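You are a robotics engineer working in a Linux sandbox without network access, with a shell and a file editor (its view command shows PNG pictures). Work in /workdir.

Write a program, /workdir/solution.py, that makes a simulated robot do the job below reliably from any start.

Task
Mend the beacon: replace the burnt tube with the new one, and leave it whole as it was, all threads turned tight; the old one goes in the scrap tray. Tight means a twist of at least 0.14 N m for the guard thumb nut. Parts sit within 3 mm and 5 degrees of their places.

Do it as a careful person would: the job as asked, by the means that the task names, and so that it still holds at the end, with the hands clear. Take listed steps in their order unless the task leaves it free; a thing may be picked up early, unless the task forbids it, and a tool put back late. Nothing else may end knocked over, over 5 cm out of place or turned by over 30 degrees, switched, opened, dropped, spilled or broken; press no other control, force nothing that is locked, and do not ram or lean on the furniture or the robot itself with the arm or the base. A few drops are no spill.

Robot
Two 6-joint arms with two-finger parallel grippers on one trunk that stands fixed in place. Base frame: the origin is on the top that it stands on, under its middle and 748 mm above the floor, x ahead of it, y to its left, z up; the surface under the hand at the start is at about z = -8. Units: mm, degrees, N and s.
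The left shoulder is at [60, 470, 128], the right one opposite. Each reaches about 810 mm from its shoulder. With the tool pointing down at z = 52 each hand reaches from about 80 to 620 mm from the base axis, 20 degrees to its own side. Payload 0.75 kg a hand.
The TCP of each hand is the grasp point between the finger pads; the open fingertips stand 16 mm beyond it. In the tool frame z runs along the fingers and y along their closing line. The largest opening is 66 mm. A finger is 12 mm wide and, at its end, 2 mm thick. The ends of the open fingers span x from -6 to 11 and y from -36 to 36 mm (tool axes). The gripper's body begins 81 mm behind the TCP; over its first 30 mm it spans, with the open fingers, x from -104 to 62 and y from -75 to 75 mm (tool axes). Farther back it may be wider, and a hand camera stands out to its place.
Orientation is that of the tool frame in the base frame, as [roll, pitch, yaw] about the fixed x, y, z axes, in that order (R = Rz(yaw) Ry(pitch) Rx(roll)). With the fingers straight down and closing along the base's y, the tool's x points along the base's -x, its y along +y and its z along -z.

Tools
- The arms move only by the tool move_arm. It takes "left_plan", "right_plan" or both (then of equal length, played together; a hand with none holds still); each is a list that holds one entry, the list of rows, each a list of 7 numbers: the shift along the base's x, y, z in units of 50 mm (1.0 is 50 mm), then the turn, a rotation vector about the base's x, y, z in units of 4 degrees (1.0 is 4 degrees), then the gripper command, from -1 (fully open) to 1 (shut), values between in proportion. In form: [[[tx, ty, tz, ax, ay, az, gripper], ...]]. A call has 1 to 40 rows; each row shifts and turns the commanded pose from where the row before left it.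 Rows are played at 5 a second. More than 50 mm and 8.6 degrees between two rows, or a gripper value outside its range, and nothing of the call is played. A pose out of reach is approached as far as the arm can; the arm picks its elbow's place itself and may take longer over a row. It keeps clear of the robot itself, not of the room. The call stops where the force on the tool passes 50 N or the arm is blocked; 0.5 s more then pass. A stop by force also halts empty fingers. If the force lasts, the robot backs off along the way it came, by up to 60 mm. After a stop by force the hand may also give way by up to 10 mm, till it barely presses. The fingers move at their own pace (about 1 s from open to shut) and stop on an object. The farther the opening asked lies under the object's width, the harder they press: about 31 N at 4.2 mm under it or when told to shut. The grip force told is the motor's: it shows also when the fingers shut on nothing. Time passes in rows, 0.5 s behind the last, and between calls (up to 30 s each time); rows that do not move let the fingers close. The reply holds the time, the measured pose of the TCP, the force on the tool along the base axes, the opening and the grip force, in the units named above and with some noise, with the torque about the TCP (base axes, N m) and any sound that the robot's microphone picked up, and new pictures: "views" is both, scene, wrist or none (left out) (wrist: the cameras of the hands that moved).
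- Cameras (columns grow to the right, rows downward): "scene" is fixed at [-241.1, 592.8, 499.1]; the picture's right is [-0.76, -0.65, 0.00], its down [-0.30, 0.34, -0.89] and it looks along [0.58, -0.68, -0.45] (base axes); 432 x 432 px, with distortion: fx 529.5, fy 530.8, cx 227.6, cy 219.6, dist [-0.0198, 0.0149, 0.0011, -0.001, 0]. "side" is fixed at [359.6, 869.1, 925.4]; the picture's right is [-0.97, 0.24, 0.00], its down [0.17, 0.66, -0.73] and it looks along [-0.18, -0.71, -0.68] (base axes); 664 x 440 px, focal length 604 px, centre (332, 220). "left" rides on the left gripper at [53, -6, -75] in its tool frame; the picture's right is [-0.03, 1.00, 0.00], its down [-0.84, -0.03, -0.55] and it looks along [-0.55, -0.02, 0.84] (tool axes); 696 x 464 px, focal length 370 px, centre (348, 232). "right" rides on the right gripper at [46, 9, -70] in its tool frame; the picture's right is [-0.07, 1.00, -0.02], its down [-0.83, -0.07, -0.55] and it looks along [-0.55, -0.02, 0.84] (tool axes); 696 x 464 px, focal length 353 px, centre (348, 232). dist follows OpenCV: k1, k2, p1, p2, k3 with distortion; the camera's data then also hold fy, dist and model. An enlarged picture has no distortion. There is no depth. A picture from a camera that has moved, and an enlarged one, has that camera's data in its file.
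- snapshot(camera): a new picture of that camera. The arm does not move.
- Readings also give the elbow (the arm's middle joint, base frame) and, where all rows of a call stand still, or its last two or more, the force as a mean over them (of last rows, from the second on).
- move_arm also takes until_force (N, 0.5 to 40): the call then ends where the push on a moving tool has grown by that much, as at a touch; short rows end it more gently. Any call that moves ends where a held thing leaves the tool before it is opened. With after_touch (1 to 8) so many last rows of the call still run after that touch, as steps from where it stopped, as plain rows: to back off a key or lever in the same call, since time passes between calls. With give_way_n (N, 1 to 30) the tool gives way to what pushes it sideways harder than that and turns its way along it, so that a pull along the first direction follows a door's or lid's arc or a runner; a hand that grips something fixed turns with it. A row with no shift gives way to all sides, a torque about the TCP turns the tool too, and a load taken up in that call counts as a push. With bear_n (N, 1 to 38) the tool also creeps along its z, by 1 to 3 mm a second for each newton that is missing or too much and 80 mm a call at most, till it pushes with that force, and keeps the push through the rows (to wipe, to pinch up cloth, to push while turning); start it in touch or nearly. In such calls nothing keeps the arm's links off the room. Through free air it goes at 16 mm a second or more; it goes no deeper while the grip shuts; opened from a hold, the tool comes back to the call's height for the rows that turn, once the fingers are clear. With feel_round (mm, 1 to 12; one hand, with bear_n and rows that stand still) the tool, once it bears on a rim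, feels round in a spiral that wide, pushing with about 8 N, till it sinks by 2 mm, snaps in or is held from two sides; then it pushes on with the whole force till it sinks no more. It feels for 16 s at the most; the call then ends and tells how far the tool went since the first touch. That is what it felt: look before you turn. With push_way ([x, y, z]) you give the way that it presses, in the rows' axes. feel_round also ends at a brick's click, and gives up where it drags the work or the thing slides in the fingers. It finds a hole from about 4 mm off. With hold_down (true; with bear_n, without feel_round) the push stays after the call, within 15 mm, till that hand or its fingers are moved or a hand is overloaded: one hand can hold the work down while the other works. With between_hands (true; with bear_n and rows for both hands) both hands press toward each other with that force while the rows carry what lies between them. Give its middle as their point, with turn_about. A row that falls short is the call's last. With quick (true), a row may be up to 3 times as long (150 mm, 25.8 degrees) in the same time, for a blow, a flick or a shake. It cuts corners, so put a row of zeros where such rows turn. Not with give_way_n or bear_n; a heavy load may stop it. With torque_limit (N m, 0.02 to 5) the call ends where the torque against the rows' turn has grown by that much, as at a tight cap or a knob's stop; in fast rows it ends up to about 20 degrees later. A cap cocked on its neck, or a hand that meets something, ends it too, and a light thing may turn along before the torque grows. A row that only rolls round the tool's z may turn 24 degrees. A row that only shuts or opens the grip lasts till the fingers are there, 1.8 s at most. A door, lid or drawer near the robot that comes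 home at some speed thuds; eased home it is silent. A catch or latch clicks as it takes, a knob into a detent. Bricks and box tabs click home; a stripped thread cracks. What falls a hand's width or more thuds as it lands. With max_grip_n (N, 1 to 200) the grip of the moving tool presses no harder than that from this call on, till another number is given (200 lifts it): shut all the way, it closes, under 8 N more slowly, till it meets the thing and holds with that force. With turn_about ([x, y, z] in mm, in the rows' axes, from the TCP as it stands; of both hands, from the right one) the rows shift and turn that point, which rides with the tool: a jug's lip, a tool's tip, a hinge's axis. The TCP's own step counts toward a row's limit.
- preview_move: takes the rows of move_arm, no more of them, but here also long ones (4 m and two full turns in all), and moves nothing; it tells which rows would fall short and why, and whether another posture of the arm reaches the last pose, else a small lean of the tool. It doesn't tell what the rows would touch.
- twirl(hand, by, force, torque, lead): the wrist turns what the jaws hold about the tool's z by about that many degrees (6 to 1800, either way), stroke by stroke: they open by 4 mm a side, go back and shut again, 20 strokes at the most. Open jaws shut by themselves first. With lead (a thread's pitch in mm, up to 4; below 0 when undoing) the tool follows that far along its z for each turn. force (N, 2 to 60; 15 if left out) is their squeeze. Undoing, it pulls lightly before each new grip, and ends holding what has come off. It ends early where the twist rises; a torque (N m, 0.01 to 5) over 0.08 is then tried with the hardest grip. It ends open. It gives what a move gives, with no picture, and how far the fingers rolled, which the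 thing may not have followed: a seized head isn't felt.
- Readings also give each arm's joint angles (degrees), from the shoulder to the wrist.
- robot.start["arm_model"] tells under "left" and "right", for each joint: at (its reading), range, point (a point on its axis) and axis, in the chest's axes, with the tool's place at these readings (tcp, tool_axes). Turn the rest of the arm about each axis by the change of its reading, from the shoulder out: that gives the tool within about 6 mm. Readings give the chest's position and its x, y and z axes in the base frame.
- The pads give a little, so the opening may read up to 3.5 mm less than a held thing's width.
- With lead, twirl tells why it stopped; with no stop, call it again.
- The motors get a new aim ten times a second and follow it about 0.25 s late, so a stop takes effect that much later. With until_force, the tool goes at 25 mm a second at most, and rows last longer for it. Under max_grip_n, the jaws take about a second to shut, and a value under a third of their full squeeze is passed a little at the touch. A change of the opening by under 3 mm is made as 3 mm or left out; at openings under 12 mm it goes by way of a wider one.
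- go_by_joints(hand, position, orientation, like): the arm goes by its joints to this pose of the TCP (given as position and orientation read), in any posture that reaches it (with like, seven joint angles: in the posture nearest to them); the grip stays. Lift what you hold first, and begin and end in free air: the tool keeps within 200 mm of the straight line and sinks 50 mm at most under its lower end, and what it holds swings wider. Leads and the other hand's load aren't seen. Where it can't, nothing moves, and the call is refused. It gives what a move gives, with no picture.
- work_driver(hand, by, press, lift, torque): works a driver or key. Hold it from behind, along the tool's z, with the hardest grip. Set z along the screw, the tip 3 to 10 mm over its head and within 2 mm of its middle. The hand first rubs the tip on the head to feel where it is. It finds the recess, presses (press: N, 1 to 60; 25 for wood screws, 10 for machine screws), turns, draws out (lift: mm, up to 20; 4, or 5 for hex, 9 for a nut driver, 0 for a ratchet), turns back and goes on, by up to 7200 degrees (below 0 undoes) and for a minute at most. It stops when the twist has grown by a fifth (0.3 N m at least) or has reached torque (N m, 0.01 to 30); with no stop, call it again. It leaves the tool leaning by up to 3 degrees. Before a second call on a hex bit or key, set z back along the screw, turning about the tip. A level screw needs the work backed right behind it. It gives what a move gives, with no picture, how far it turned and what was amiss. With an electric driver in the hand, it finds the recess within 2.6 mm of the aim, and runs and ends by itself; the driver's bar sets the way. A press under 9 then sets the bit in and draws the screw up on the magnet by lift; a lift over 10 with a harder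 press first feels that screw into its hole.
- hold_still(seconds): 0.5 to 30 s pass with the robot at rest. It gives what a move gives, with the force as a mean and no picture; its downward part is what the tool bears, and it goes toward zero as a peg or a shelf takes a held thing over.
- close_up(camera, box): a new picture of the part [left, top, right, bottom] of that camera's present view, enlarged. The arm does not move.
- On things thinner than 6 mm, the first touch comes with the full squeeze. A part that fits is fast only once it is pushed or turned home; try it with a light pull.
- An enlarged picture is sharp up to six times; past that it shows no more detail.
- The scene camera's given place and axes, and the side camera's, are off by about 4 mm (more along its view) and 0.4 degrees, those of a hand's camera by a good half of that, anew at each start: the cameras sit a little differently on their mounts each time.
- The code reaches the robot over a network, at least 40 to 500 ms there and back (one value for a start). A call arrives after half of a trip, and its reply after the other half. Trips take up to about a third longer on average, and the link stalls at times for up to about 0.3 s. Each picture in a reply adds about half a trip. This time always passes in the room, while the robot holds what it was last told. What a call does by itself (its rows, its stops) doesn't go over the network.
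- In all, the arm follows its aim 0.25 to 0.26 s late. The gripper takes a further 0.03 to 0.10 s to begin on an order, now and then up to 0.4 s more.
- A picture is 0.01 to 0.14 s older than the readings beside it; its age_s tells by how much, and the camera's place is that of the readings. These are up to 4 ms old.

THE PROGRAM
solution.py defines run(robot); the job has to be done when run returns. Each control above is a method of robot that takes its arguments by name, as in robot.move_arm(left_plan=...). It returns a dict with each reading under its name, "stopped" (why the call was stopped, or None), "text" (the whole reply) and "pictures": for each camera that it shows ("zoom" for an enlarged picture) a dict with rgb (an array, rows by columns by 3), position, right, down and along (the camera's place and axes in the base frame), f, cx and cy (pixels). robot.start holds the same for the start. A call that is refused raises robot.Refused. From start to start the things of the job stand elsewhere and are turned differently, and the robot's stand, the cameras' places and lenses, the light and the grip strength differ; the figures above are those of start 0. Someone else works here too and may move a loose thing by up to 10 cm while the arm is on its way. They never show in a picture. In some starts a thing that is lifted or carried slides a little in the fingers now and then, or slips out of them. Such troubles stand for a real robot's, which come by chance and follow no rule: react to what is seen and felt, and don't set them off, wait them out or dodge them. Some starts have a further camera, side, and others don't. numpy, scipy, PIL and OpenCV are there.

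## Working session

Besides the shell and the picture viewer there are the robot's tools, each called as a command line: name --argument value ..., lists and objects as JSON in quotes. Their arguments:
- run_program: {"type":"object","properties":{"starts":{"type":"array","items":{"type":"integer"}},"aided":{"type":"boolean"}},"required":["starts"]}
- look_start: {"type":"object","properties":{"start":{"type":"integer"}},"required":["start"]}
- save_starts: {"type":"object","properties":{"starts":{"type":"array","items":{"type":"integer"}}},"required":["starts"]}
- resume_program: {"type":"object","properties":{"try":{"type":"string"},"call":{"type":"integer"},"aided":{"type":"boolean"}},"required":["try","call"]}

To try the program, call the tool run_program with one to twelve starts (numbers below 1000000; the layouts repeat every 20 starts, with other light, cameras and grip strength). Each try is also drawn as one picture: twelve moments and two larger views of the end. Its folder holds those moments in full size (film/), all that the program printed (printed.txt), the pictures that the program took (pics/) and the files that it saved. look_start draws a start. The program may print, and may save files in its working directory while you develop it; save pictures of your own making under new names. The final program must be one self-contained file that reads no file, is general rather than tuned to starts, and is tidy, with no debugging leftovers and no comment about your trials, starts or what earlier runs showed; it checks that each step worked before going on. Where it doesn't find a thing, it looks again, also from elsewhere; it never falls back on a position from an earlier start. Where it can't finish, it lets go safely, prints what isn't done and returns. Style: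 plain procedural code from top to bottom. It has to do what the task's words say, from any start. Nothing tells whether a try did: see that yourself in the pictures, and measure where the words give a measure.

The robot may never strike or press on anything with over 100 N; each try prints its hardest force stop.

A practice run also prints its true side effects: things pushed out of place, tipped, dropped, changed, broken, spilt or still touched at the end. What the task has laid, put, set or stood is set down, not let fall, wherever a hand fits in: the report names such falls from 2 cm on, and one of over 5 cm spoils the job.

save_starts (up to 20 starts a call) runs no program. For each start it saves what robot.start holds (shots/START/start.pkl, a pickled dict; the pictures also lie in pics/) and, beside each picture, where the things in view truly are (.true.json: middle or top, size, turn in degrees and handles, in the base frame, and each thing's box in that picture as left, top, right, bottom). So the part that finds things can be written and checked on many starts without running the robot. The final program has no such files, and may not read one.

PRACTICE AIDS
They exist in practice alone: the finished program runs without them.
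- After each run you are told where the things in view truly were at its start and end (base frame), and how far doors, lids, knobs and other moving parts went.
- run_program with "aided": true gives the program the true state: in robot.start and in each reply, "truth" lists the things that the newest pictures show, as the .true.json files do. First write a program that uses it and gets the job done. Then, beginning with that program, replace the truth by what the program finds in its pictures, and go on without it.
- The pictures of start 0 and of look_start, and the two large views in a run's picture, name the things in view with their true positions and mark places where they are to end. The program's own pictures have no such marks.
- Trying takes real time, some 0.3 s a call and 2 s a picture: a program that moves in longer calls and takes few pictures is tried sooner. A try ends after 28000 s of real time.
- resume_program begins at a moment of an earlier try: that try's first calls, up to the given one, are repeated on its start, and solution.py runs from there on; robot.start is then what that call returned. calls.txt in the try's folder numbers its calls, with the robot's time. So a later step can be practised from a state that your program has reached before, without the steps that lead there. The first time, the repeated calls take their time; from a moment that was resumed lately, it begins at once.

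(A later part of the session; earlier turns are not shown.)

View /workdir/dev/t.png

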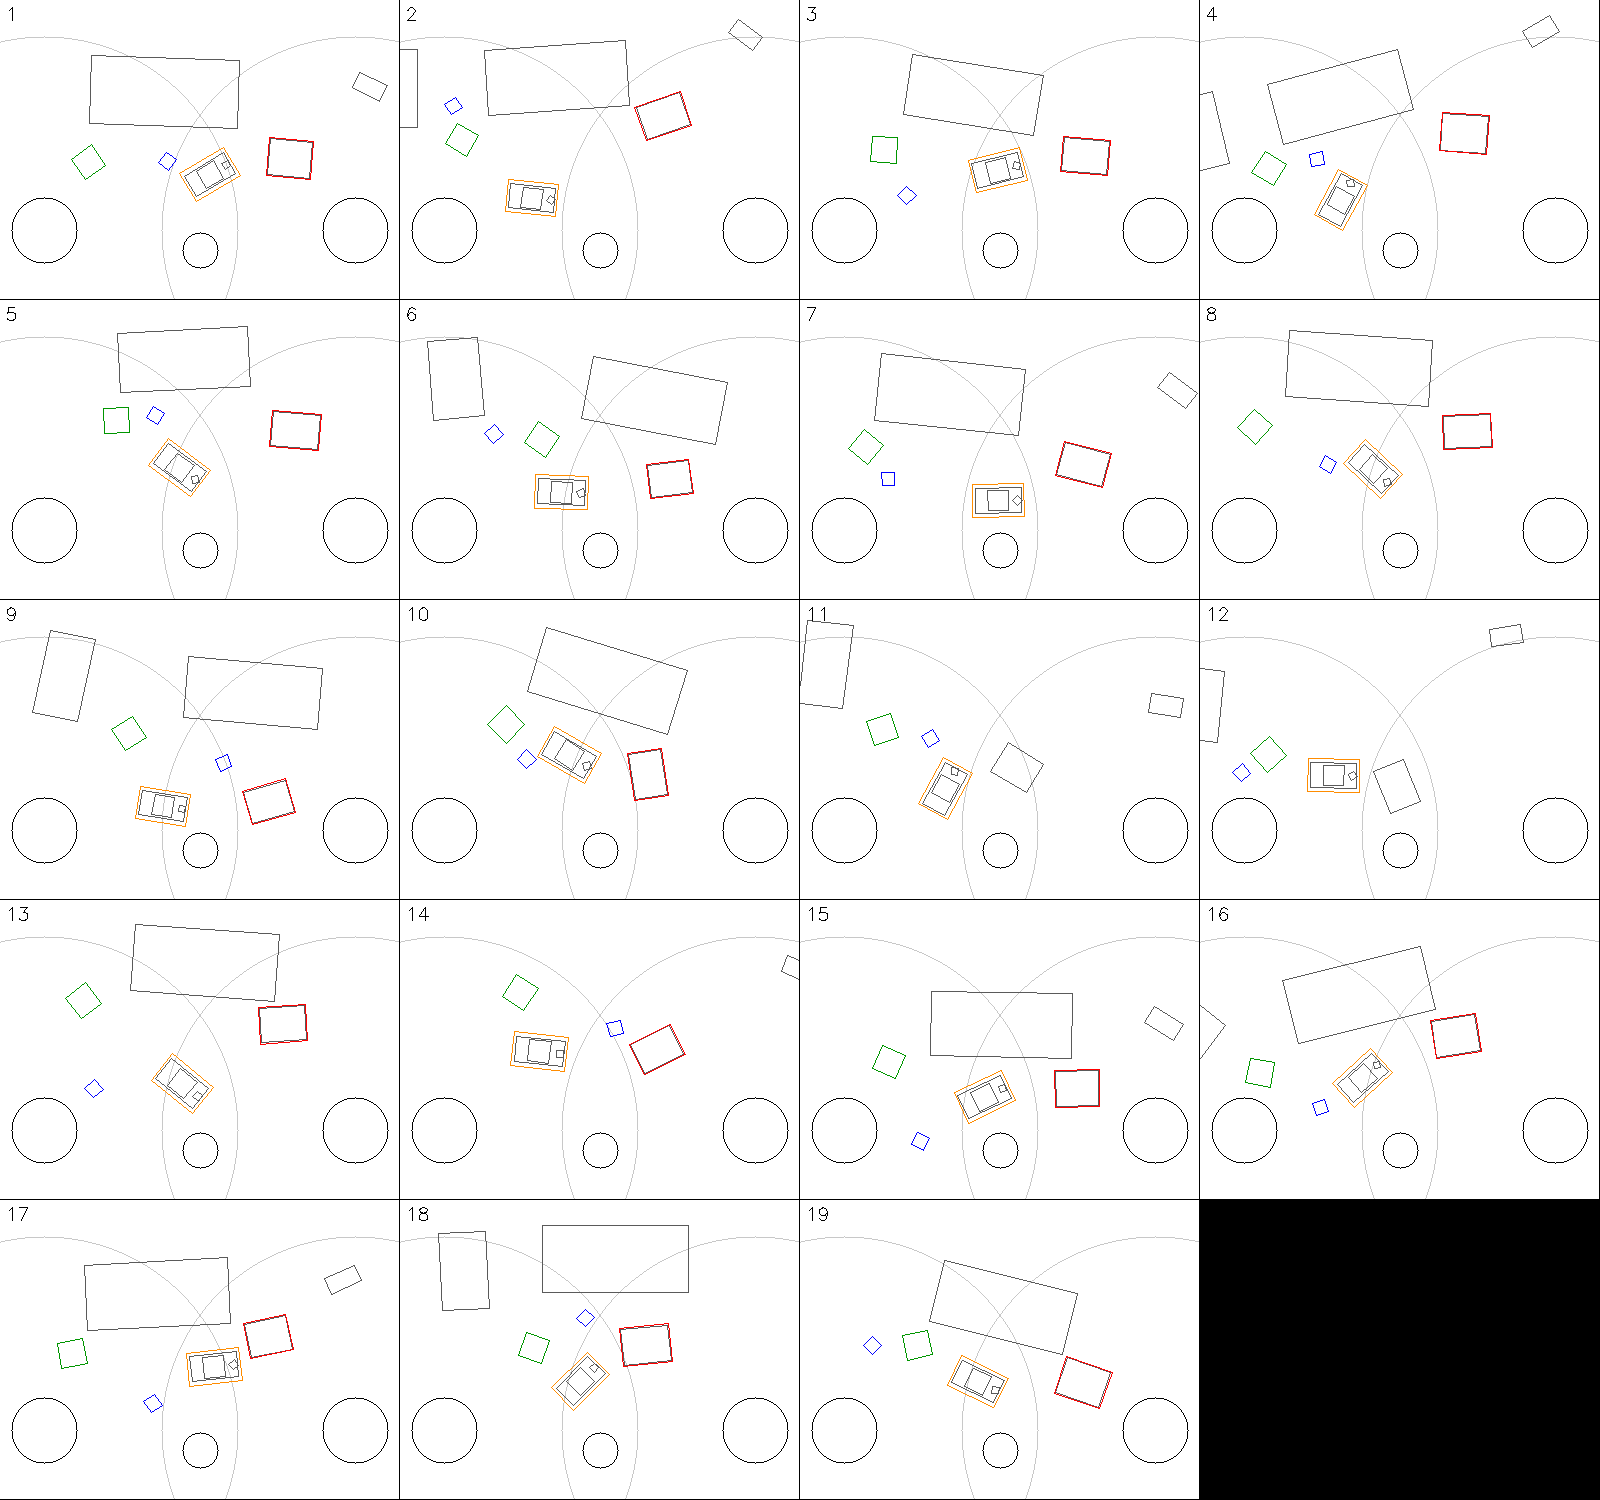

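```bash
cd /workdir; python - <<'E'
import pickle
d=pickle.load(open('shots/16/start.pkl','rb'))
print(d.keys())
for h in('left','right'):
    for k,v in d['arm_model'][h].items(): print(h,k,v)
print({k:v for k,v in d['pictures']['left'].items() if k!='rgb'})
L=pickle.load(open('runs/015_start16/log.pkl','rb'))
for l in L[-6:]: print(l[0],l[2]['text'][:900]); print()
E
python -c "import cv2,scipy,numpy,sys; print(cv2.__version__,scipy.__version__,numpy.__version__,sys.version)"; cat dev/stiff.py; sed -n '/^def run/,$p' runs/015_start16/solution.py; cat runs/015_start16/printed.txt | head -40; df -h /workdir | tail -1
```

```text
dict_keys(['stopped', 'text', 't', 'left_position', 'left_orientation', 'left_ft_force', 'left_ft_torque', 'left_width', 'left_grasp_force', 'left_joint angles', 'left_elbow', 'right_position', 'right_orientation', 'right_ft_force', 'right_ft_torque', 'right_width', 'right_grasp_force', 'right_joint angles', 'right_elbow', 'chest position', 'chest axes', 'pictures', 'arm_model'])
left at [37.38, -5.47, 0.01, 87.32, 0.01, 99.4, 37.24]
left range [[-175.0, 175.0], [-104.0, 70.0], [0.0, 0.0], [2.0, 178.0], [-175.0, 175.0], [-105.0, 126.0], [-175.0, 175.0]]
left point [[60.0, 470.0, -48.0], [60.0, 470.0, 0.0], [60.0, 470.0, 0.0], [84.4, 451.4, 304.3], [241.7, 331.2, 332.7], [320.4, 271.1, 346.8], [318.6, 272.5, 242.1]]
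left axis [[0.0, 0.0, -1.0], [0.607, 0.7947, 0.0], [0.0, 0.0, 0.0], [0.607, 0.7947, 0.0], [-0.7867, 0.6009, -0.1416], [0.6071, 0.7947, -0.0002], [0.0175, -0.0131, 0.9998]]
left slides [False, False, False, False, False, False, False]
left tcp [317.0, 273.7, 147.1]
left tool_axes [[-0.9999, 0.0016, 0.0167], [0.0018, 0.9999, 0.0131], [-0.0167, 0.0131, -0.9998]]
right at [63.76, 38.35, 0.0, 34.33, 0.07, 108.8, 63.26]
right range [[-175.0, 175.0], [-104.0, 70.0], [0.0, 0.0], [2.0, 178.0], [-175.0, 175.0], [-105.0, 126.0], [-175.0, 175.0]]
right point [[60.0, -470.0, -48.0], [60.0, -470.0, 0.0], [60.0, -470.0, 0.0], [162.9, -261.1, 198.3], [247.4, -89.9, 257.9], [289.6, -4.2, 287.7], [288.3, -6.6, 182.9]]
right axis [[0.0, 0.0, 1.0], [-0.897, 0.4421, 0.0], [0.0, 0.0, 0.0], [-0.897, 0.4421, 0.0], [0.422, 0.8563, 0.2977], [-0.8971, 0.4418, 0.0011], [-0.0124, -0.0227, -0.9997]]
right slides [False, False, False, False, False, False, False]
right tcp [287.1, -8.8, 88.0]
right tool_axes [[-0.9999, -0.0082, 0.0118], [-0.0085, 0.9997, -0.0226], [-0.0116, -0.0227, -0.9997]]
{'position': array([272.6, 270.8, 349.4]), 'right': array([0.0411, 0.9989, 0.0227]), 'down': array([ 0.8216, -0.0467,  0.5681]), 'along': array([ 0.5685, -0.0047, -0.8227]), 'f': 341.3, 'cx': 348.0, 'cy': 232.0, 'age_s': 0.019}
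snapshot taken

move_arm t: 462.6
left_position: [211.8, 122.0, 60.1]
left_orientation: [178.7, 1.0, -138.8]
left_ft_force: [0.4, 0.2, -11.2]
left_mean force: [0.79, -0.3, -11.05]
left_ft_torque: [-0.09, -0.01, -0.04]
left_width: 21.2
left_grasp_force: 32.8
left_joint angles: [66.7, 12.7, 0.0, 106.8, -0.6, 62.1, 108.2]
left_elbow: [108.9, 355.9, 407.9]
right_position: [249.1, -302.2, 307.4]
right_orientation: [179.3, 0.1, 179.8]
right_ft_force: [1.4, 1.6, 1.0]
right_mean force: [1.2, 1.64, 0.44]
right_ft_torque: [0.05, 0.01, -0.01]
right_width: 65.9
right_grasp_force: 0.1
right_joint angles: [41.2, -18.6, 0.0, 94.0, 0.5, 104.1, 41.5]
right_elbow: [30.0, -495.9, 431.1]
left joints allow a turn about the tool's z of: [280.0, -60.0]
chest position: [-0.0, 0.0, 128.2]
chest axes: [[1.0, 0.0, 0.0], [0.0, 1.0, 0.0], [0.0, 0.0, 1.0]]

snapshot taken

snapshot taken

snapshot taken

close_up 5.96 times; it has an f, cx and cy of its own

4.12.0 1.16.1 2.3.5 3.13.15 (main, Aug  5 2026, 12:25:43) [GCC 15.3.0]
import sys; sys.path.insert(0,'dev')
from lib0 import *
np.set_printoptions(precision=3)
for st in (16,5):
    d=pickle.load(open(f'shots/{st}/start.pkl','rb')); S['model']=d['arm_model']; S['r']=d
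    L=pickle.load(open(f'runs/007_start{st}/log.pkl','rb')); h='left'
    p,R=pose(h); E=[];T=[]
    for name,k,r,_ in L:
        if 'left_plan' not in k: continue
        for row in k['left_plan'][0]:
            p=p+50*np.array(row[:3]); R=Rot.from_rotvec(4*np.array(row[3:6]),degrees=True).as_matrix()@R
        S['r']=r; q=joints(h); qc=ik(h,p,R,q)
        J=fk(h,q,True)[2]
        tau=J[:3].T@np.array(r['left_ft_force'])*180/np.pi/1000+J[3:].T@np.array(r['left_ft_torque'])
        E.append(qc-q);T.append(tau)
    E=np.array(E);T=np.array(T)
    for j in range(6):
        a=np.polyfit(E[:,j],T[:,j],1); print(st,j,'Nm/deg',a,'res',np.std(T[:,j]-np.polyval(a,E[:,j])).round(3),'range',E[:,j].min().round(2),E[:,j].max().round(2))
for s in range(21):
    d=pickle.load(open(f'shots/{s}/start.pkl','rb')); S['r']=d
    o=[]
    for h in('left','right'):
        p,R=pose(h); c=d['pictures'][h]; o+= [(R.T@(c['position']-p)).round(0),(R.T@c['along']).round(2),c['f'],'dist' in c,c['rgb'].shape[:2]]
    print(s,*o,'dist' in d['pictures']['side'])
def run(robot):
    init(robot)
    T=-3.9; R=down(BY-90); tip=R@[3,0,16]
    c=np.array([218,118,31])+SH
    grip(h,36); go(c+[0,0,65]-tip,R); snap(h)
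    descend(c+[0,0,8]-tip,R); snap(h); grip(h,0,max_grip_n=200); show(h); snap(h)
    for i in range(9):
        r=play_rows(h,[[0,0,1/50,0,0,0,1]]*3+[[0]*6+[1]]*3); show(h); tr('burnt','base')
    snap(h); szoom(B(0,0,30),36)
    save()
desc [-0.2  0.1 -0.9] None
15  443.4 [216.0, 112.8, 52.3] [-178.2, -0.1, -138.7] F [0.2, -1.0, 4.6] [0.09, 0.02, 0.05] w 21.2 32.4 
17  445.5 [216.0, 112.8, 52.3] [-178.2, -0.1, -138.7] F [0.5, -2.3, 0.2] [-0.16, -0.14, 0.06] w 21.2 33.2 
    beacon base [218.0, 117.0, 24.0] [156.0, 99.0, 55.0] -47.0 0 [-3.0, 52.0]
    burnt tube [218.0, 118.0, 50.0] [39.0, 39.0, 60.0] -47.0 1 [19.0, 81.0]
19  447.6 [214.3, 115.6, 52.4] [-179.0, 0.1, -138.7] F [0.7, -0.5, -1.2] [-0.18, 0.02, -0.09] w 21.2 33.2 
    beacon base [216.0, 120.0, 24.0] [156.0, 99.0, 55.0] -47.0 0 [-3.0, 52.0]
    burnt tube [216.0, 120.0, 50.0] [39.0, 39.0, 60.0] -47.0 1 [20.0, 80.0]
21  449.8 [214.1, 117.0, 52.4] [-179.4, 0.4, -138.7] F [0.5, 1.5, -4.1] [-0.11, -0.02, -0.02] w 21.2 32.6 
    beacon base [216.0, 122.0, 24.0] [156.0, 99.0, 55.0] -47.0 0 [-3.0, 52.0]
    burnt tube [216.0, 122.0, 50.0] [39.0, 39.0, 60.0] -47.0 0 [20.0, 80.0]
23  451.9 [213.1, 119.7, 52.5] [179.8, 0.6, -138.7] F [-0.8, 1.7, -8.0] [-0.07, -0.05, -0.03] w 21.2 33.5 
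    beacon base [214.0, 125.0, 24.0] [156.0, 99.0, 55.0] -47.0 0 [-3.0, 52.0]
    burnt tube [214.0, 124.0, 50.0] [39.0, 39.0, 60.0] -47.0 1 [19.0, 81.0]
25  454.0 [212.3, 121.3, 52.7] [179.3, 0.8, -138.8] F [-1.1, 2.4, -9.1] [-0.13, 0.0, -0.05] w 21.2 33.4 
    beacon base [213.0, 127.0, 24.0] [156.0, 99.0, 55.0] -47.0 0 [-3.0, 52.0]
    burnt tube [214.0, 126.0, 50.0] [39.0, 39.0, 60.0] -47.0 1 [19.0, 81.0]
27  456.2 [212.5, 121.2, 53.9] [179.1, 0.9, -138.8] F [0.4, 1.8, -9.2] [-0.11, -0.06, -0.07] w 21.2 33.0 
    beacon base [213.0, 127.0, 26.0] [156.0, 99.0, 55.0] -47.0 0 [-2.0, 54.0]
    burnt tube [214.0, 126.0, 51.0] [39.0, 39.0, 60.0] -47.0 2 [21.0, 82.0]
29  458.3 [212.4, 121.7, 54.8] [178.9, 1.0, -138.8] F [0.4, -0.2, -11.3] [-0.13, 0.01, -0.04] w 21.2 33.3 
    beacon base [213.0, 127.0, 27.0] [156.0, 99.0, 55.0] -47.0 1 [-2.0, 55.0]
    burnt tube [213.0, 126.0, 52.0] [39.0, 39.0, 60.0] -47.0 2 [21.0, 83.0]
31  460.4 [212.0, 122.0, 57.5] [178.7, 1.0, -138.8] F [0.7, 0.5, -10.9] [-0.1, -0.02, -0.09] w 21.2 33.0 
    beacon base [213.0, 128.0, 29.0] [156.0, 99.0, 55.0] -47.0 1 [0.0, 58.0]
    burnt tube [213.0, 127.0, 55.0] [39.0, 39.0, 60.0] -47.0 2 [24.0, 86.0]
33  462.6 [211.8, 122.0, 60.1] [178.7, 1.0, -138.8] F [0.4, 0.2, -11.2] [-0.09, -0.01, -0.04] w 21.2 32.8 
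    beacon base [213.0, 128.0, 32.0] [156.0, 99.0, 55.0] -47.0 1 [3.0, 61.0]
    burnt tube [213.0, 127.0, 58.0] [39.0, 39.0, 60.0] -47.0 2 [27.0, 89.0]
/dev/vda        252G  2.0G   80G   3% /
```

```bash
mkdir -p /workdir/src && cd /workdir && cat > src/p1_arm.py <<'E'
"""Mend the beacon: take it apart, change the tube and put it together again.

Lengths are in mm, angles in degrees. A pose is a point p and a rotation R.
Things are measured by fitting their outlines to the hand cameras' pictures.
"""
import cv2
import numpy as np
from scipy import ndimage
from scipy.spatial import ConvexHull
from scipy.spatial.transform import Rotation

S = {}  # what is known: readings, calibration, where the things are
HANDS = ("left", "right")
UP = np.array([0.0, 0.0, 1.0])


# ---------------------------------------------------------------- geometry

def norm(v):
    return np.linalg.norm(v, axis=-1)


def unit(v):
    return v / np.maximum(1e-9, norm(v))[..., None]


def turn(vector):
    return cv2.Rodrigues(np.radians(np.array(vector, float)))[0]


def turn_vector(R):
    return Rotation.from_matrix(R).as_rotvec(degrees=True)


def yawed(angle):
    return turn(UP * angle)


def heading(v):
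    return np.degrees(np.arctan2(v[1], v[0]))


def tilt(R):
    return np.degrees(np.arccos(np.clip(R[2, 2], -1, 1)))


def wrap(angle):
    return (angle + 180) % 360 - 180


def leaning(angle, towards):
    """The turn that tips an upright thing's top towards a heading."""
    return turn(yawed(towards)[:, 1] * angle)


def down(yaw, lean=0):
    """Fingers down, the camera towards yaw, the hand leaning to the camera's side."""
    return yawed(yaw) @ turn([0, lean, 0]) @ np.diag([1.0, -1.0, -1.0])


# -------------------------------------------------------------------- arms

SHOULDER = {"left": np.array([60.0, 470, 128]), "right": np.array([60.0, -470, 128])}
UPPER_ARM, FOREARM, WRIST_TO_TCP = 305.9, 300.0, 199.75
JOINT_LOW = np.array([-150, -85, 22, -130, 20, -167])
JOINT_HIGH = np.array([150, 77, 158, 130, 120, 167])
PLAY = np.array([0.25, 0.45, 0.35, 0.1, 0.1, 0.2])  # lead that overcomes friction
STIFFNESS = np.array([0.75, 4.2, 2.6, 0.2, 0.65, 0.2])  # N m per degree
TIP = np.array([3.3, 0, 16])  # midway between the fingertips, tool frame


def chain(hand, q):
    """The tool's pose at the joint angles q, with each joint's axis and pivot."""
    waist = yawed(q[0])
    upper = waist @ turn([0, q[1], 0])
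    fore = upper @ turn([0, q[2], 0])
    rolled = fore @ yawed(q[3])
    R = rolled @ turn([0, q[4], 0]) @ yawed(q[5])
    elbow = SHOULDER[hand] + upper[:, 2] * UPPER_ARM
    wrist = elbow + fore[:, 2] * FOREARM
    axes = np.array([UP, waist[:, 1], waist[:, 1], fore[:, 2], rolled[:, 1], R[:, 2]])
    pivots = np.array([SHOULDER[hand], SHOULDER[hand], elbow, wrist, wrist, wrist])
    return wrist + R[:, 2] * WRIST_TO_TCP, R, axes, pivots


def solve(hand, p, R):
    """The joint angles that give a pose."""
    w = p - R[:, 2] * WRIST_TO_TCP - SHOULDER[hand]
    cosine = (w @ w - UPPER_ARM ** 2 - FOREARM ** 2) / (2 * UPPER_ARM * FOREARM)
    bend = np.arccos(np.clip(cosine, -1, 1))
    lift = heading([w[2], norm(w[:2])]) - heading(
        [UPPER_ARM + FOREARM * np.cos(bend), FOREARM * np.sin(bend)])
    M = (yawed(heading(w)) @ turn([0, lift + np.degrees(bend), 0])).T @ R
    return np.array([heading(w), lift, np.degrees(bend), heading(M[:, 2]), tilt(M),
                     heading([-M[2, 0], M[2, 1]])])


def read_pose(hand):
    R = Rotation.from_euler("xyz", S["now"][hand + "_orientation"], degrees=True)
    return np.array(S["now"][hand + "_position"], float), R.as_matrix()


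def corrected(hand, read, errors):
    """The true pose for a read one.

    errors: six joint offsets, the arm's shift, the camera's shift and its turn.
    """
    p, R = chain(hand, solve(hand, *read) + errors[:6])[:2]
    return p + errors[6:9], R


def pose(hand):
    return corrected(hand, read_pose(hand), S["errors"][hand])


def joints(hand):
    return solve(hand, *read_pose(hand))


def joints_for(hand, p, R):
    errors = S["errors"][hand]
    return solve(hand, p - errors[6:9], R) - errors[:6]


def strain(hand, p, R):
    """How far a pose lies outside the arm's easy reach; 0 inside it."""
    q = joints_for(hand, p, R)
    too_far = norm(p - R[:, 2] * WRIST_TO_TCP - SHOULDER[hand]) - UPPER_ARM - FOREARM
    return abs(q - np.clip(q, JOINT_LOW, JOINT_HIGH)).sum() + max(0, too_far)


def opening(hand):
    return S["now"][hand + "_width"]


def call(control, **arguments):
    reply = getattr(S["robot"], control)(**arguments)
    S["now"] = {**S["now"], **reply}
    return reply


def row(hand, shift=(0, 0, 0), rotation=(0, 0, 0), width=None):
    width = S["width"][hand] if width is None else width
    return np.r_[np.divide(shift, 50), np.divide(rotation, 4), 1 - width / 33].tolist()


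def play(hand, rows, **options):
    """Play rows; tell why they were stopped, or None."""
    for i in range(0, len(rows), 40):
        stopped = call("move_arm", **{hand + "_plan": [rows[i:i + 40]]}, **options)["stopped"]
        if stopped:
            return stopped
    return None


def grip(hand, width, force=200):
    S["width"][hand] = min(width, 66)
    play(hand, [row(hand)] * 2, max_grip_n=force)


def steer(hand, goal, lead, step=30):
    """Go straight to the joint angles goal, with the motors aiming beyond by lead more."""
    start = joints(hand)
    first, last = chain(hand, start), chain(hand, goal)
    span = max(norm(last[0] - first[0]), norm(chain(hand, goal + lead)[0] - first[0]))
    for count in range(int(span / step) + 1, 400):
        rows, (p, R) = [], first[:2]
        for i in range(1, count + 1):
            q = start + (goal - start) * i / count
            led, next_R = chain(hand, q + lead * min(1, 2 * i / count))[:2]
            next_p = first[0] + (last[0] - first[0]) * i / count + led - chain(hand, q)[0]
            rows.append(row(hand, next_p - p, turn_vector(next_R @ R.T)))
            p, R = next_p, next_R
        if norm(np.array(rows)[:, :3]).max() < 0.98 and norm(np.array(rows)[:, 3:6]).max() < 2.1:
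            break
    stopped = play(hand, rows)
    S["lead"][hand] = np.zeros(6) if stopped else S["lead"][hand] + lead + goal - joints(hand)
    return stopped


def move(hand, p, R, step=30):
    """One straight move that allows for the friction in each joint."""
    goal = joints_for(hand, np.array(p, float), R)
    way = goal - joints(hand)
    sign = np.sign(way) * (abs(way) > [0.03, 0.05, 0.05, 0.06, 0.06, 0.2])
    stopped = steer(hand, goal, sign * np.maximum(0, PLAY - S["lead"][hand] * sign), step)
    ran_free = (abs(way) > 2) & (abs(goal - joints(hand)) < 1)
    S["lead"][hand] = np.where(ran_free, sign * PLAY, S["lead"][hand])
    return stopped


def settle(hand, p, R, within=0.6, tries=6, point=TIP):
    """Move until a point of the tool rests sideways within a tolerance of its aim."""
    for _ in range(tries):
        at, now_R = pose(hand)
        miss = at + now_R @ point - p - R @ point
        if norm(miss[:2]) < within and abs(miss[2]) < 2.5 * within \
                and norm(turn_vector(R @ now_R.T)) < 1:
            return
        move(hand, p, R)


def lower(hand, p, R, step=5, way=-UP):
    """Creep along a line to p. Tell how far short the hand stayed on meeting something."""
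    short, stalls = (p - pose(hand)[0]) @ way, 0
    while short > 0.6 and stalls < 2:
        stride = min(step, short)
        move(hand, p - way * (short - stride), R)
        left = (p - pose(hand)[0]) @ way
        stalls = stalls + 1 if short - left < 0.25 * stride else 0
        short = left
    return short


def press(hand, p, R, force, point=TIP):
    """Keep a pose against something while a point of the tool bears on it with a force."""
    at, now_R, axes, pivots = chain(hand, joints(hand))
    felt = S["now"][hand + "_ft_force"]
    twist = np.cross(now_R @ point, force) + S["now"][hand + "_ft_torque"] * np.array(1000.0)
    missing = np.cross(axes, at - pivots) @ np.add(force, felt) + axes @ twist
    steer(hand, joints_for(hand, p, R), missing / 1000 / STIFFNESS, 4)


def rise(hand, by, step=30):
    p, R = pose(hand)
    move(hand, p + UP * by, R, step)

E
cat > src/p2_shapes.py <<'E'

# ------------------------------------------------------------------ shapes
# A shape is a list of convex solids and a list of creases. An edge is a row:
# point, direction, shade (1: lighter inside, -1: darker inside, 0: either).

def outline(corners, step=1.5, shade=0):
    corners = np.array(corners, float)
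    sides = np.roll(corners, -1, axis=0) - corners
    run = np.r_[0, np.cumsum(norm(sides))]
    at = np.arange(step / 2, run[-1], step)
    i = np.searchsorted(run, at) - 1
    along = unit(sides[i])
    return np.c_[corners[i] + along * (at - run[i])[:, None], along, np.full(len(at), shade)]


def hoop(r, z, x=0, count=36):
    a = np.linspace(0, 2 * np.pi, count, endpoint=False)
    return np.c_[x + r * np.cos(a), r * np.sin(a), np.full(count, z)]


def circle(r, z, x=0, shade=0):
    return outline(hoop(r, z, x, 90), np.clip(r / 10, 1.2, 3), shade)


def solid(points, shade=0, step=1.5, seen=True, opaque=True):
    points = np.array(points, float)
    planes = np.unique(ConvexHull(points).equations.round(3), axis=0)
    return dict(points=points, planes=planes, shade=shade, step=step, seen=seen, opaque=opaque)


def lathe(profile, x=0, **looks):
    return solid(np.vstack([hoop(r, z, x) for r, z in profile]), **looks)


def box(xs, ys, zs):
    return np.array([[x, y, z] for x in xs for y in ys for z in zs], float)


def slab(x, y, depth, r):
    """A block under z = 0 with rounded edges."""
    ball = np.vstack([hoop(r * np.cos(a), r * np.sin(a), count=12) for a in np.linspace(-1.56, 1.56, 9)])
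    corners = box((r - x, x - r), (r - y, y - r), (r - depth, -r))
    return solid([c + b for c in corners for b in ball if (b * (c + UP * depth / 2) > -1).all()], step=2.5)


STUDS = (60, -60)
#GEO
GEO=dict(L=79.4,W=50.4,H=31,r=4,sr=2.9,st=1.8,sz=23,br=7.7,bz=5,ri=34.2,rz=3.4,ay0=39.5,ay1=45.5,ax=3.5,
 fr=19.9,fz=3.1,tr=11.6,tz=18.6,gb=19.6,gr=20.1,gz=11.4,gi=12.3,gt=14.6,lb=22.7,lr=23.1,lz=56.5,lt=20.5,lh=59.5,df=31.7,dz=4,dr=26.5,d1=62,d2r=22.5,d2=70,d3r=8,d3=74.5,
 nr=10.3,nz=4,nh=13.5,ni=3.1,go=38.7,gn=28.5,gh=3.3,tw=9.3,tl=71.5,hr=3.4,kr=11.4,k0=78,k1=92)
def make_shapes(g):
    g=type('g',(),g)
    rim, tabs = circle(g.go, g.gh), outline([[g.tl,g.tw,g.gh],[-g.tl,g.tw,g.gh],[-g.tl,-g.tw,g.gh],[g.tl,-g.tw,g.gh]],2)
    return {
    "base": ([slab(g.L, g.W, g.H, g.r)]
             + [lathe([(g.sr, g.bz), (g.sr, g.sz - 1.3), (g.st, g.sz)], x, shade=1) for x in STUDS]
             + [lathe([(g.br, 0), (g.br, g.bz)], x, shade=-1) for x in STUDS],
             [circle(g.ri, g.rz, shade=-1), outline([[0, -g.ay0, 0], [-g.ax, -g.ay1, 0], [g.ax, -g.ay1, 0]], 1, 1)]),
    "tube": ([lathe([(g.fr, 0), (g.fr, g.fz)]), lathe([(g.tr, g.fz), (g.tr, g.tz - .8), (g.tr - .8, g.tz)]),
              lathe([(5, 19), (9.5, 26), (9.5, 47), (3, 50)], seen=False)], [circle(g.tr - .4, g.tz - .4)]),
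    "ring": ([lathe([(g.gb, 0), (g.gr, g.gz), (g.gi, g.gt)])], [circle(g.gr, g.gz), circle(g.gi, g.gt)]),
    "lens": ([lathe([(g.lb, 0), (g.lr, 5), (g.lr, g.lz), (g.lt, g.lh)])], []),
    "dome": ([lathe([(g.df, g.dz - .1), (g.df, g.dz)]), lathe([(g.dr, g.dz), (g.dr, g.d1), (g.d2r, g.d2), (g.d3r, g.d3)])], []),
    "guard": ([lathe([(g.kr, g.k0), (g.kr, g.k1 - 1), (g.kr - 1, g.k1)]),
               lathe([(38.7, 0), (34, 70), (20, 80)], seen=False, opaque=False),
               solid(box((-71.5, 71.5), (-9.3, 9.3), (0, 3.3)), seen=False, opaque=False)],
              [rim[abs(rim[:, 1]) > 9.3], tabs[abs(tabs[:, 0]) > 38], circle(g.gn, g.gh), circle(g.hr, g.gh, 60), circle(g.hr, g.gh, -60)]),
    "nut": ([lathe([(g.nr, g.nz), (g.nr, g.nh)], step=1)], [circle(g.nr, g.nh), circle(g.ni, g.nh)]),
    }
SHAPES = make_shapes(GEO)
#END
BASE_HEIGHT = 34
SEAT = {"tube": 0, "ring": 3.1, "lens": 0, "dome": 0, "guard": 5, "nut": 8.4}  # over the base's top
HAND_POINTS = np.vstack([  # the rail and the two camera brackets
    box((-19, 0, 19), np.linspace(-76, 76, 11), (-75,)),
    box((42, 62), (-15, 0, 15), (-72, -95)),
    box((-104, -80, -55), (-25, 0, 25), (-100, -125, -150))])


def finger_sections(width):
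    """The corners of one finger at its tip, its middle and its root."""
    sections = (box((-1.7, 8.35), (0, 1.66), (16,)), box((-17.5, 17.7), (4.2, 21.3), (-30,)),
                box((-29, 29), (5, 28), (-40, -60)))
    return [corners + [0, width / 2 + 0.25, 0] for corners in sections]


def fingers(p, R, width):
    tip, middle, root = finger_sections(width)
    solids = [solid(np.vstack([middle, end]) * [1, side, 1], shade=-1, seen=end is tip)
              for side in (1, -1) for end in (tip, root)]
    return dict(p=p, R=R, size=1, shape=(solids, []))


def thing(kind, p, R):
    return dict(kind=kind, p=np.array(p, float), R=R, size=S["size"], shape=SHAPES[kind])


def to_world(t, points):
    return t["p"] + np.asarray(points) @ t["R"].T * t["size"]


def to_local(t, points):
    return (points - t["p"]) @ t["R"] / t["size"]


def seated(kind, x=0):
    """A part in its place on the base."""
    return thing(kind, to_world(S["base"], [x, 0, SEAT[kind]]), S["base"]["R"])


def assembly(parts):
    """The shape of the base with parts, given as (kind, x), in their places."""
    solids, creases = map(list, SHAPES["base"])
    for kind, x in parts:
        at = np.array([x, 0, SEAT[kind]])
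        for s in SHAPES[kind][0]:
            planes = np.c_[s["planes"][:, :3], s["planes"] @ np.r_[-at, 1]]
            solids.append(dict(s, points=s["points"] + at, planes=planes))
        creases += [crease + np.r_[at, 0, 0, 0, 0] for crease in SHAPES[kind][1]]
    return solids, creases

E
cat > src/p3_vision.py <<'E'

# ---------------------------------------------------------------- pictures

def aim_camera(view, errors):
    """Give a view the camera's true pose."""
    p, R = corrected(view["hand"], view["read"], errors)
    view["C"] = p + R @ (view["mount"][0] + errors[9:12])
    view["R"] = R @ turn(errors[12:15]) @ view["mount"][1]
    view["fingers"] = dict(view["fingers"], p=p, R=R)
    return view


def look(hand):
    picture = call("snapshot", camera=hand)["pictures"][hand]
    p, R = read_pose(hand)
    axes = np.array([picture["right"], picture["down"], picture["along"]]).T
    view = dict(hand=hand, read=(p, R), fingers=fingers(p, R, opening(hand)),
                mount=(R.T @ (picture["position"] - p), R.T @ Rotation.from_matrix(axes).as_matrix()),
                image=cv2.GaussianBlur(picture["rgb"].astype(np.float32), (0, 0), 0.8),
                f=picture["f"], centre=np.array([picture["cx"], picture["cy"]]) - 0.5)
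    return aim_camera(view, S["errors"][hand])


def project(view, points):
    seen = (points - view["C"]) @ view["R"]
    return seen[..., :2] / np.maximum(seen[..., 2:], 1e-3) * view["f"] + view["centre"]


def at_height(view, pixel, z):
    ray = view["R"] @ np.r_[(pixel - view["centre"]) / view["f"], 1]
    return view["C"] + ray * (z - view["C"][2]) / ray[2]


def in_view(view, pixels):
    return ((pixels > 2) & (pixels < np.array(view["image"].shape[1::-1]) - 3)).all(-1)


def sample(image, pixels):
    """The image's values at any array of pixels."""
    flat = np.zeros((pixels.size // 2048 + 1, 1024, 2), np.float32)
    flat.flat[:pixels.size] = pixels.clip(-9, 9999).ravel()
    values = cv2.remap(image, flat, None, cv2.INTER_LINEAR, borderMode=cv2.BORDER_REPLICATE)
    values = values.reshape((-1,) + image.shape[2:])[:pixels.size // 2]
    return values.reshape(pixels.shape[:-1] + image.shape[2:])


def hues(view):
    """Red over green and green over blue, as logarithms."""
    return -np.diff(np.log(cv2.GaussianBlur(view["image"], (0, 0), 1) + 8))


def bare_table(view):
    """1 where the picture has the table's colour."""
    if "table" not in view:
        alike = norm(hues(view) - S["table hue"][view["hand"]]) < 0.11
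        light = view["image"].mean(-1)
        alike &= light > 45
        alike &= light > 0.5 * np.median(light[alike] if alike.any() else 0)
        view["table"] = cv2.medianBlur(alike.astype(np.uint8), 5).astype(np.float32)
    return view["table"]


def blobs(mask, least):
    """The pixels of each patch in a mask, the largest first."""
    count, labels, stats, _ = cv2.connectedComponentsWithStats(mask.astype(np.uint8))
    order = sorted(range(1, count), key=lambda i: -stats[i, cv2.CC_STAT_AREA])
    return [np.argwhere(labels == i)[:, ::-1] for i in order if stats[i, cv2.CC_STAT_AREA] > least]


# ---------------------------------------------------------- fitting shapes

def hidden(t, points, camera, margin):
    """Which points a thing hides from a camera."""
    points, camera = to_local(t, points), to_local(t, camera)
    result = np.zeros(len(points), bool)
    for s in t["shape"][0]:
        if s["opaque"]:
            a = points @ s["planes"][:, :3].T + s["planes"][:, 3] - margin
            b = s["planes"] @ np.r_[camera, 1] - margin
            crossing = a / np.where(abs(a - b) < 1e-9, 1e-9, a - b)
            enters = np.where(a > b, crossing, 0).max(1, initial=0)
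            result |= enters < np.where(a <= b, crossing, 1).min(1, initial=1)
    return result


def edges(view, t, others=()):
    """The edges of a thing that a view should show."""
    solids, creases = t["shape"]
    camera, found = to_local(t, view["C"]), list(creases)
    for s in solids:
        if s["seen"]:
            ahead = unit(s["points"].mean(0) - camera)
            across = unit(np.cross(ahead, [0.6, 0.1, 0.2]))
            seen = (s["points"] - camera) @ np.array([across, np.cross(ahead, across), ahead]).T
            flat = (1000 * seen[:, :2] / np.maximum(seen[:, 2:], 1)).astype(np.float32)
            rim = cv2.convexHull(flat, clockwise=True, returnPoints=False)[:, 0]
            found.append(outline(s["points"][rim], s["step"], s["shade"]))
    E = np.vstack(found)
    E = np.c_[to_world(t, E[:, :3]), E[:, 3:6] @ t["R"].T, E[:, 6]]
    E = E[~hidden(t, E[:, :3], view["C"], -0.3)]
    for other in others:
        E = E[~hidden(other, E[:, :3], view["C"], 0.7)]
    return E


def edge_pixels(view, E):
    pixels = project(view, E[:, :3])
    along = unit(project(view, E[:, :3] + 0.2 * E[:, 3:6]) - pixels)
    return pixels, along[:, ::-1] * [-1, 1]


def match_edges(view, E, reach):
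    """For each edge point: itself, its pixel and normal, the way to the picture's edge, a weight."""
    E = E[in_view(view, project(view, E[:, :3]))]
    pixels, normals = edge_pixels(view, E)
    steps = np.arange(-reach - 1.5, reach + 1.6, 0.5)
    across = pixels[:, None] + steps[:, None] * normals[:, None]
    along = (normals[:, ::-1] * [1.5, -1.5])[:, None]
    profile = sum(sample(view["image"], across + k * along) for k in (-1, 0, 1)) / 3
    change = profile[:, 2:] - profile[:, :-2]
    slope, steps = norm(change), steps[2:-2]
    before, here, after = slope[:, :-2], slope[:, 1:-1], slope[:, 2:]
    peak = (here >= before) & (here > after) & (change[:, 1:-1].sum(-1) * E[:, 6:] <= 0)
    merit = peak * np.sqrt(np.clip(here - 3, 0, 40)) * np.exp(-(steps / reach) ** 2)
    best = np.arange(len(E)), merit.argmax(1)
    found = merit[best] > 0
    finer = 0.25 * (before - after)[best] / np.minimum((before - 2 * here + after)[best], -1e-6)
    weights = np.clip((here[best] - 3) / 6, 0, 1) * found
    return E[:, :3], pixels, normals, steps[best[1]] + finer * found, weights


def robust_step(J, misses, weights, spread, x, sigma):
    """A least-squares step that discounts stray edges and keeps x within about sigma."""
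    step = np.zeros(len(x))
    for _ in range(4):
        w = 0.3 * weights / (spread + (misses - J @ step) ** 2 / spread) ** 2
        step = np.linalg.solve(J.T @ (J * w[:, None]) + np.diag(1 / sigma ** 2),
                               J.T @ (w * misses) - x / sigma ** 2)
    return step


def moved(t, x):
    return dict(t, p=t["p"] + x[:3], R=turn(x[3:6]) @ t["R"])


def fit(views, t, sigma, others=(), reaches=(6, 4, 3, 2, 2)):
    """Shift and turn a thing, by about sigma, onto its edges. "match" is the share found."""
    sigma, x = np.maximum(sigma, 1e-3), np.zeros(6)
    for reach in reaches:
        now, rows = moved(t, x), []
        for view in views:
            E = edges(view, now, [*others, view["fingers"]])
            points, _, normals, misses, weights = match_edges(view, E, reach)
            seen = (points - view["C"]) @ view["R"]
            slope = np.c_[normals, -(normals * seen[:, :2]).sum(1) / seen[:, 2]]
            slope = slope * view["f"] / seen[:, 2:] @ view["R"].T
            rows.append(np.c_[slope, np.radians(np.cross(points - now["p"], slope)), misses, weights])
        rows = np.vstack(rows)
        J, misses, weights = rows[:, :6], rows[:, 6], rows[:, 7]
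        step = robust_step(J, misses, weights, reach / 2, x, sigma)
        x += step
    return dict(moved(t, x), match=weights @ (abs(misses - J @ step) < 1) / max(len(rows), 40))


def edge_field(view):
    """The direction of the edges round each pixel, as a doubled angle."""
    if "field" not in view:
        gx, gy = cv2.Sobel(view["image"], -1, 1, 0) / 8, cv2.Sobel(view["image"], -1, 0, 1) / 8
        xx, xy, yy = (gx * gx).sum(2), (gx * gy).sum(2), (gy * gy).sum(2)
        field = np.dstack([xx - yy, 2 * xy]) / (xx + yy + 30)[..., None]
        view["field"] = cv2.GaussianBlur(field, (0, 0), 1.5)
    return view["field"]


def search(view, guesses, span, sigma, others=(), tries=4):
    """Slide each guess over a span in x, y and z, and fit the likeliest places."""
    step = 3 * norm(guesses[0]["p"] - view["C"]) / view["f"]
    ticks = [np.arange(-int(s / step), int(s / step) + 1) * step for s in span]
    shifts = np.stack(np.meshgrid(*ticks), -1).reshape(-1, 3)
    likely = []
    for t in guesses:
        E = edges(view, t, others)
        E = E[::max(1, len(E) // 90)]
        nx, ny = edge_pixels(view, E)[1].T
        pixels = project(view, E[:, :3] + shifts[:, None])
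        agreement = (sample(edge_field(view), pixels) * np.c_[nx * nx - ny * ny, 2 * nx * ny]).sum(-1)
        score = (agreement * in_view(view, pixels)).sum(1) / max(len(E), 1)
        for _ in range(tries):
            best = shifts[score.argmax()]
            likely.append((score.max(), dict(t, p=t["p"] + best)))
            score[norm(shifts - best) < 2.5 * step] = -1
    likely.sort(key=lambda pair: -pair[0])
    return max((fit([view], t, sigma, others) for _, t in likely[:tries]), key=lambda t: t["match"])


def spun(t, angles):
    return [dict(t, R=yawed(angle) @ t["R"]) for angle in angles]

E
cat > dev/wrap.py <<'E'

# ======== development wrapper (not part of the final program)
import pickle as _pk, copy as _cp, traceback as _tb, time as _tm
np.set_printoptions(precision=2, suppress=True, linewidth=200)
_LOG=[]; _VIEWS=[]; _FITS=[]; _STATES={}; _N=[RESUME_AT]; _TRUTH={}
_call0,_look0,_fit0,_search0=call,look,fit,search
def _small(S): return {k:v for k,v in S.items() if k not in('robot','now','views')}
def call(control,**k):
    r=_call0(control,**k); _N[0]+=1
    _LOG.append((_N[0],control,k,{a:b for a,b in S['now'].items() if a not in('pictures','arm_model')}))
    for t in r.get('truth',[]): _TRUTH[t['name']]=t
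    _LOG[-1][3]['lead']=_cp.deepcopy(S.get('lead'))
    return r
def look(hand):
    v=_look0(hand); v['id']=len(_VIEWS); v['n']=_N[0]
    _VIEWS.append({**{k:x for k,x in v.items() if k!='image'},'rgb':S['now']['pictures'][hand]['rgb'],'width':opening(hand),'truth':S['now'].get('truth')})
    return v
_depth=[0]
def _note(views,t,others):
    if not _depth[0]:
        who=[f.name for f in _tb.extract_stack()[:-2]][-3:]
        for v in views: _FITS.append(dict(view=v.get('id'),n=v.get('n'),kind=t.get('kind'),p=t['p'],R=t['R'],size=t['size'],match=t['match'],who=who,C=v['C'],VR=v['R'],px=project(v,edges(v,t,[*others,v['fingers']])[:,:3]).astype(np.float32)))
def fit(views,t,sigma,others=(),**k):
    r=_fit0(views,t,sigma,others,**k); _note(views,r,others); return r
def search(view,g,span,sigma,others=(),**k):
    _depth[0]+=1
    try: r=_search0(view,g,span,sigma,others,**k)
    finally: _depth[0]-=1
    _note([view],r,others); return r
def say(*a): print('[%d %.0fs]'%(_N[0],S['now']['t']),*a)
def show(h,tag=''):
    r=S['now']; say(tag,pose(h)[0],'F',r[h+'_ft_force'],r[h+'_ft_torque'],'w',r[h+'_width'],r[h+'_grasp_force'],r['stopped'] or '')
def tr(*names):
    r=call('snapshot',camera='scene')
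    for t in r.get('truth',[]):
        if not names or any(n in t['name'] for n in names): print('      T',t['name'],t.get('centre'),t['yaw'],t.get('tilt'),t.get('foot_top_z'))
def szoom(p,half=40,cam='scene'):
    c=call('snapshot',camera=cam)['pictures'][cam]; d=np.array(p)-c['position']; u=np.array([d@c['right'],d@c['down']])/(d@c['along'])*c['f']+[c['cx'],c['cy']]
    call('close_up',camera=cam,box=[int(x) for x in(u[0]-half,u[1]-half,u[0]+half,u[1]+half)])
def mark(tag=''):
    _STATES[_N[0]]=_pk.dumps(_small(S)); say('MARK',tag)
def _brief(x):
    if isinstance(x,dict) and 'p' in x: return '<%s %s yaw %.1f tilt %.1f m %.2f>'%(x.get('kind'),x['p'].round(1),heading(x['R'][:,0]),tilt(x['R']),x.get('match',-1))
    if isinstance(x,dict): return '{..}'
    if isinstance(x,np.ndarray): return str(x.round(2)) if x.ndim==1 and x.size<16 else 'A'
    if isinstance(x,(list,tuple)): return '('+' '.join(_brief(y) for y in x[:3])+')'
    if isinstance(x,float): return '%.2f'%x
    return str(x)
def _trace(name,marks):
    f=globals()[name]
    def g(*a,**k):
        if marks: mark(name+_brief(a))
        r=f(*a,**k); say(' '*2+name+_brief(a),'->',_brief(r)); return r
    globals()[name]=g
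for _n in TRACE.split():
    if _n.strip('*') in globals(): _trace(_n.strip('*'),_n.endswith('*'))
_run0=globals().get('run')
def run(robot):
    t0=_tm.time()
    try:
        if RESUME_STATE:
            import base64,zlib
            S.update(_pk.loads(zlib.decompress(base64.b64decode(RESUME_STATE)))); S['robot']=robot; S['now']=robot.start; S.setdefault('views',[])
        (globals().get('experiment') or _run0)(robot)
    except Exception: print(_tb.format_exc())
    mark('end'); print('real',_tm.time()-t0,'cpu',_tm.process_time())
    _pk.dump(dict(log=_LOG,views=_VIEWS,fits=_FITS,states=_STATES),open('log.pkl','wb'))
E
cat > dev/build.py <<'E'
"""build.py [final] | [exp.py] [TRY CALL]"""
import sys,glob,pickle,base64,zlib
a=sys.argv[1:]
src=''.join(open(f).read() for f in sorted(glob.glob('/workdir/src/p*.py')))
if a[:1]!=['final']:
    exp=open(a.pop(0)).read() if a and a[0].endswith('.py') else ''
    st,at='',0
    if a:
        at=int(a[1]); st=base64.b64encode(zlib.compress(pickle.load(open(f'/workdir/runs/{a[0]}/log.pkl','rb'))['states'][at])).decode()
    src+=f'\nRESUME_AT={at}\nRESUME_STATE="{st}"\nTRACE={open("/workdir/dev/trace.txt").read()!r}\n'+exp+open('/workdir/dev/wrap.py').read()
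open('/workdir/solution.py','w').write(src.rstrip()+'\n'); compile(src,'solution.py','exec'); print(len(src.split('\n')),'lines')
E
echo "" > dev/trace.txt
cat > dev/e_survey.py <<'E'
def experiment(robot):
    S.update(robot=robot,now=robot.start,size=1.0,errors={h:np.zeros(15) for h in HANDS},lead={h:np.zeros(6) for h in HANDS},width={h:66 for h in HANDS})
    for h,side in zip(HANDS,(1,-1)):
        p,R=pose(h); move(h,[p[0]-30,p[1],330],R)
    for h,side in zip(HANDS,(1,-1)):
        for x,y in ((320,200),(210,130),(80,100),(50,270),(200,300),(300,420)):
            move(h,[x,side*y,330],down(180),45); show(h,str(strain(h,np.array([x,side*y,330.]),down(180)))); look(h)
E
python dev/build.py dev/e_survey.py
```

```text
625 lines
```

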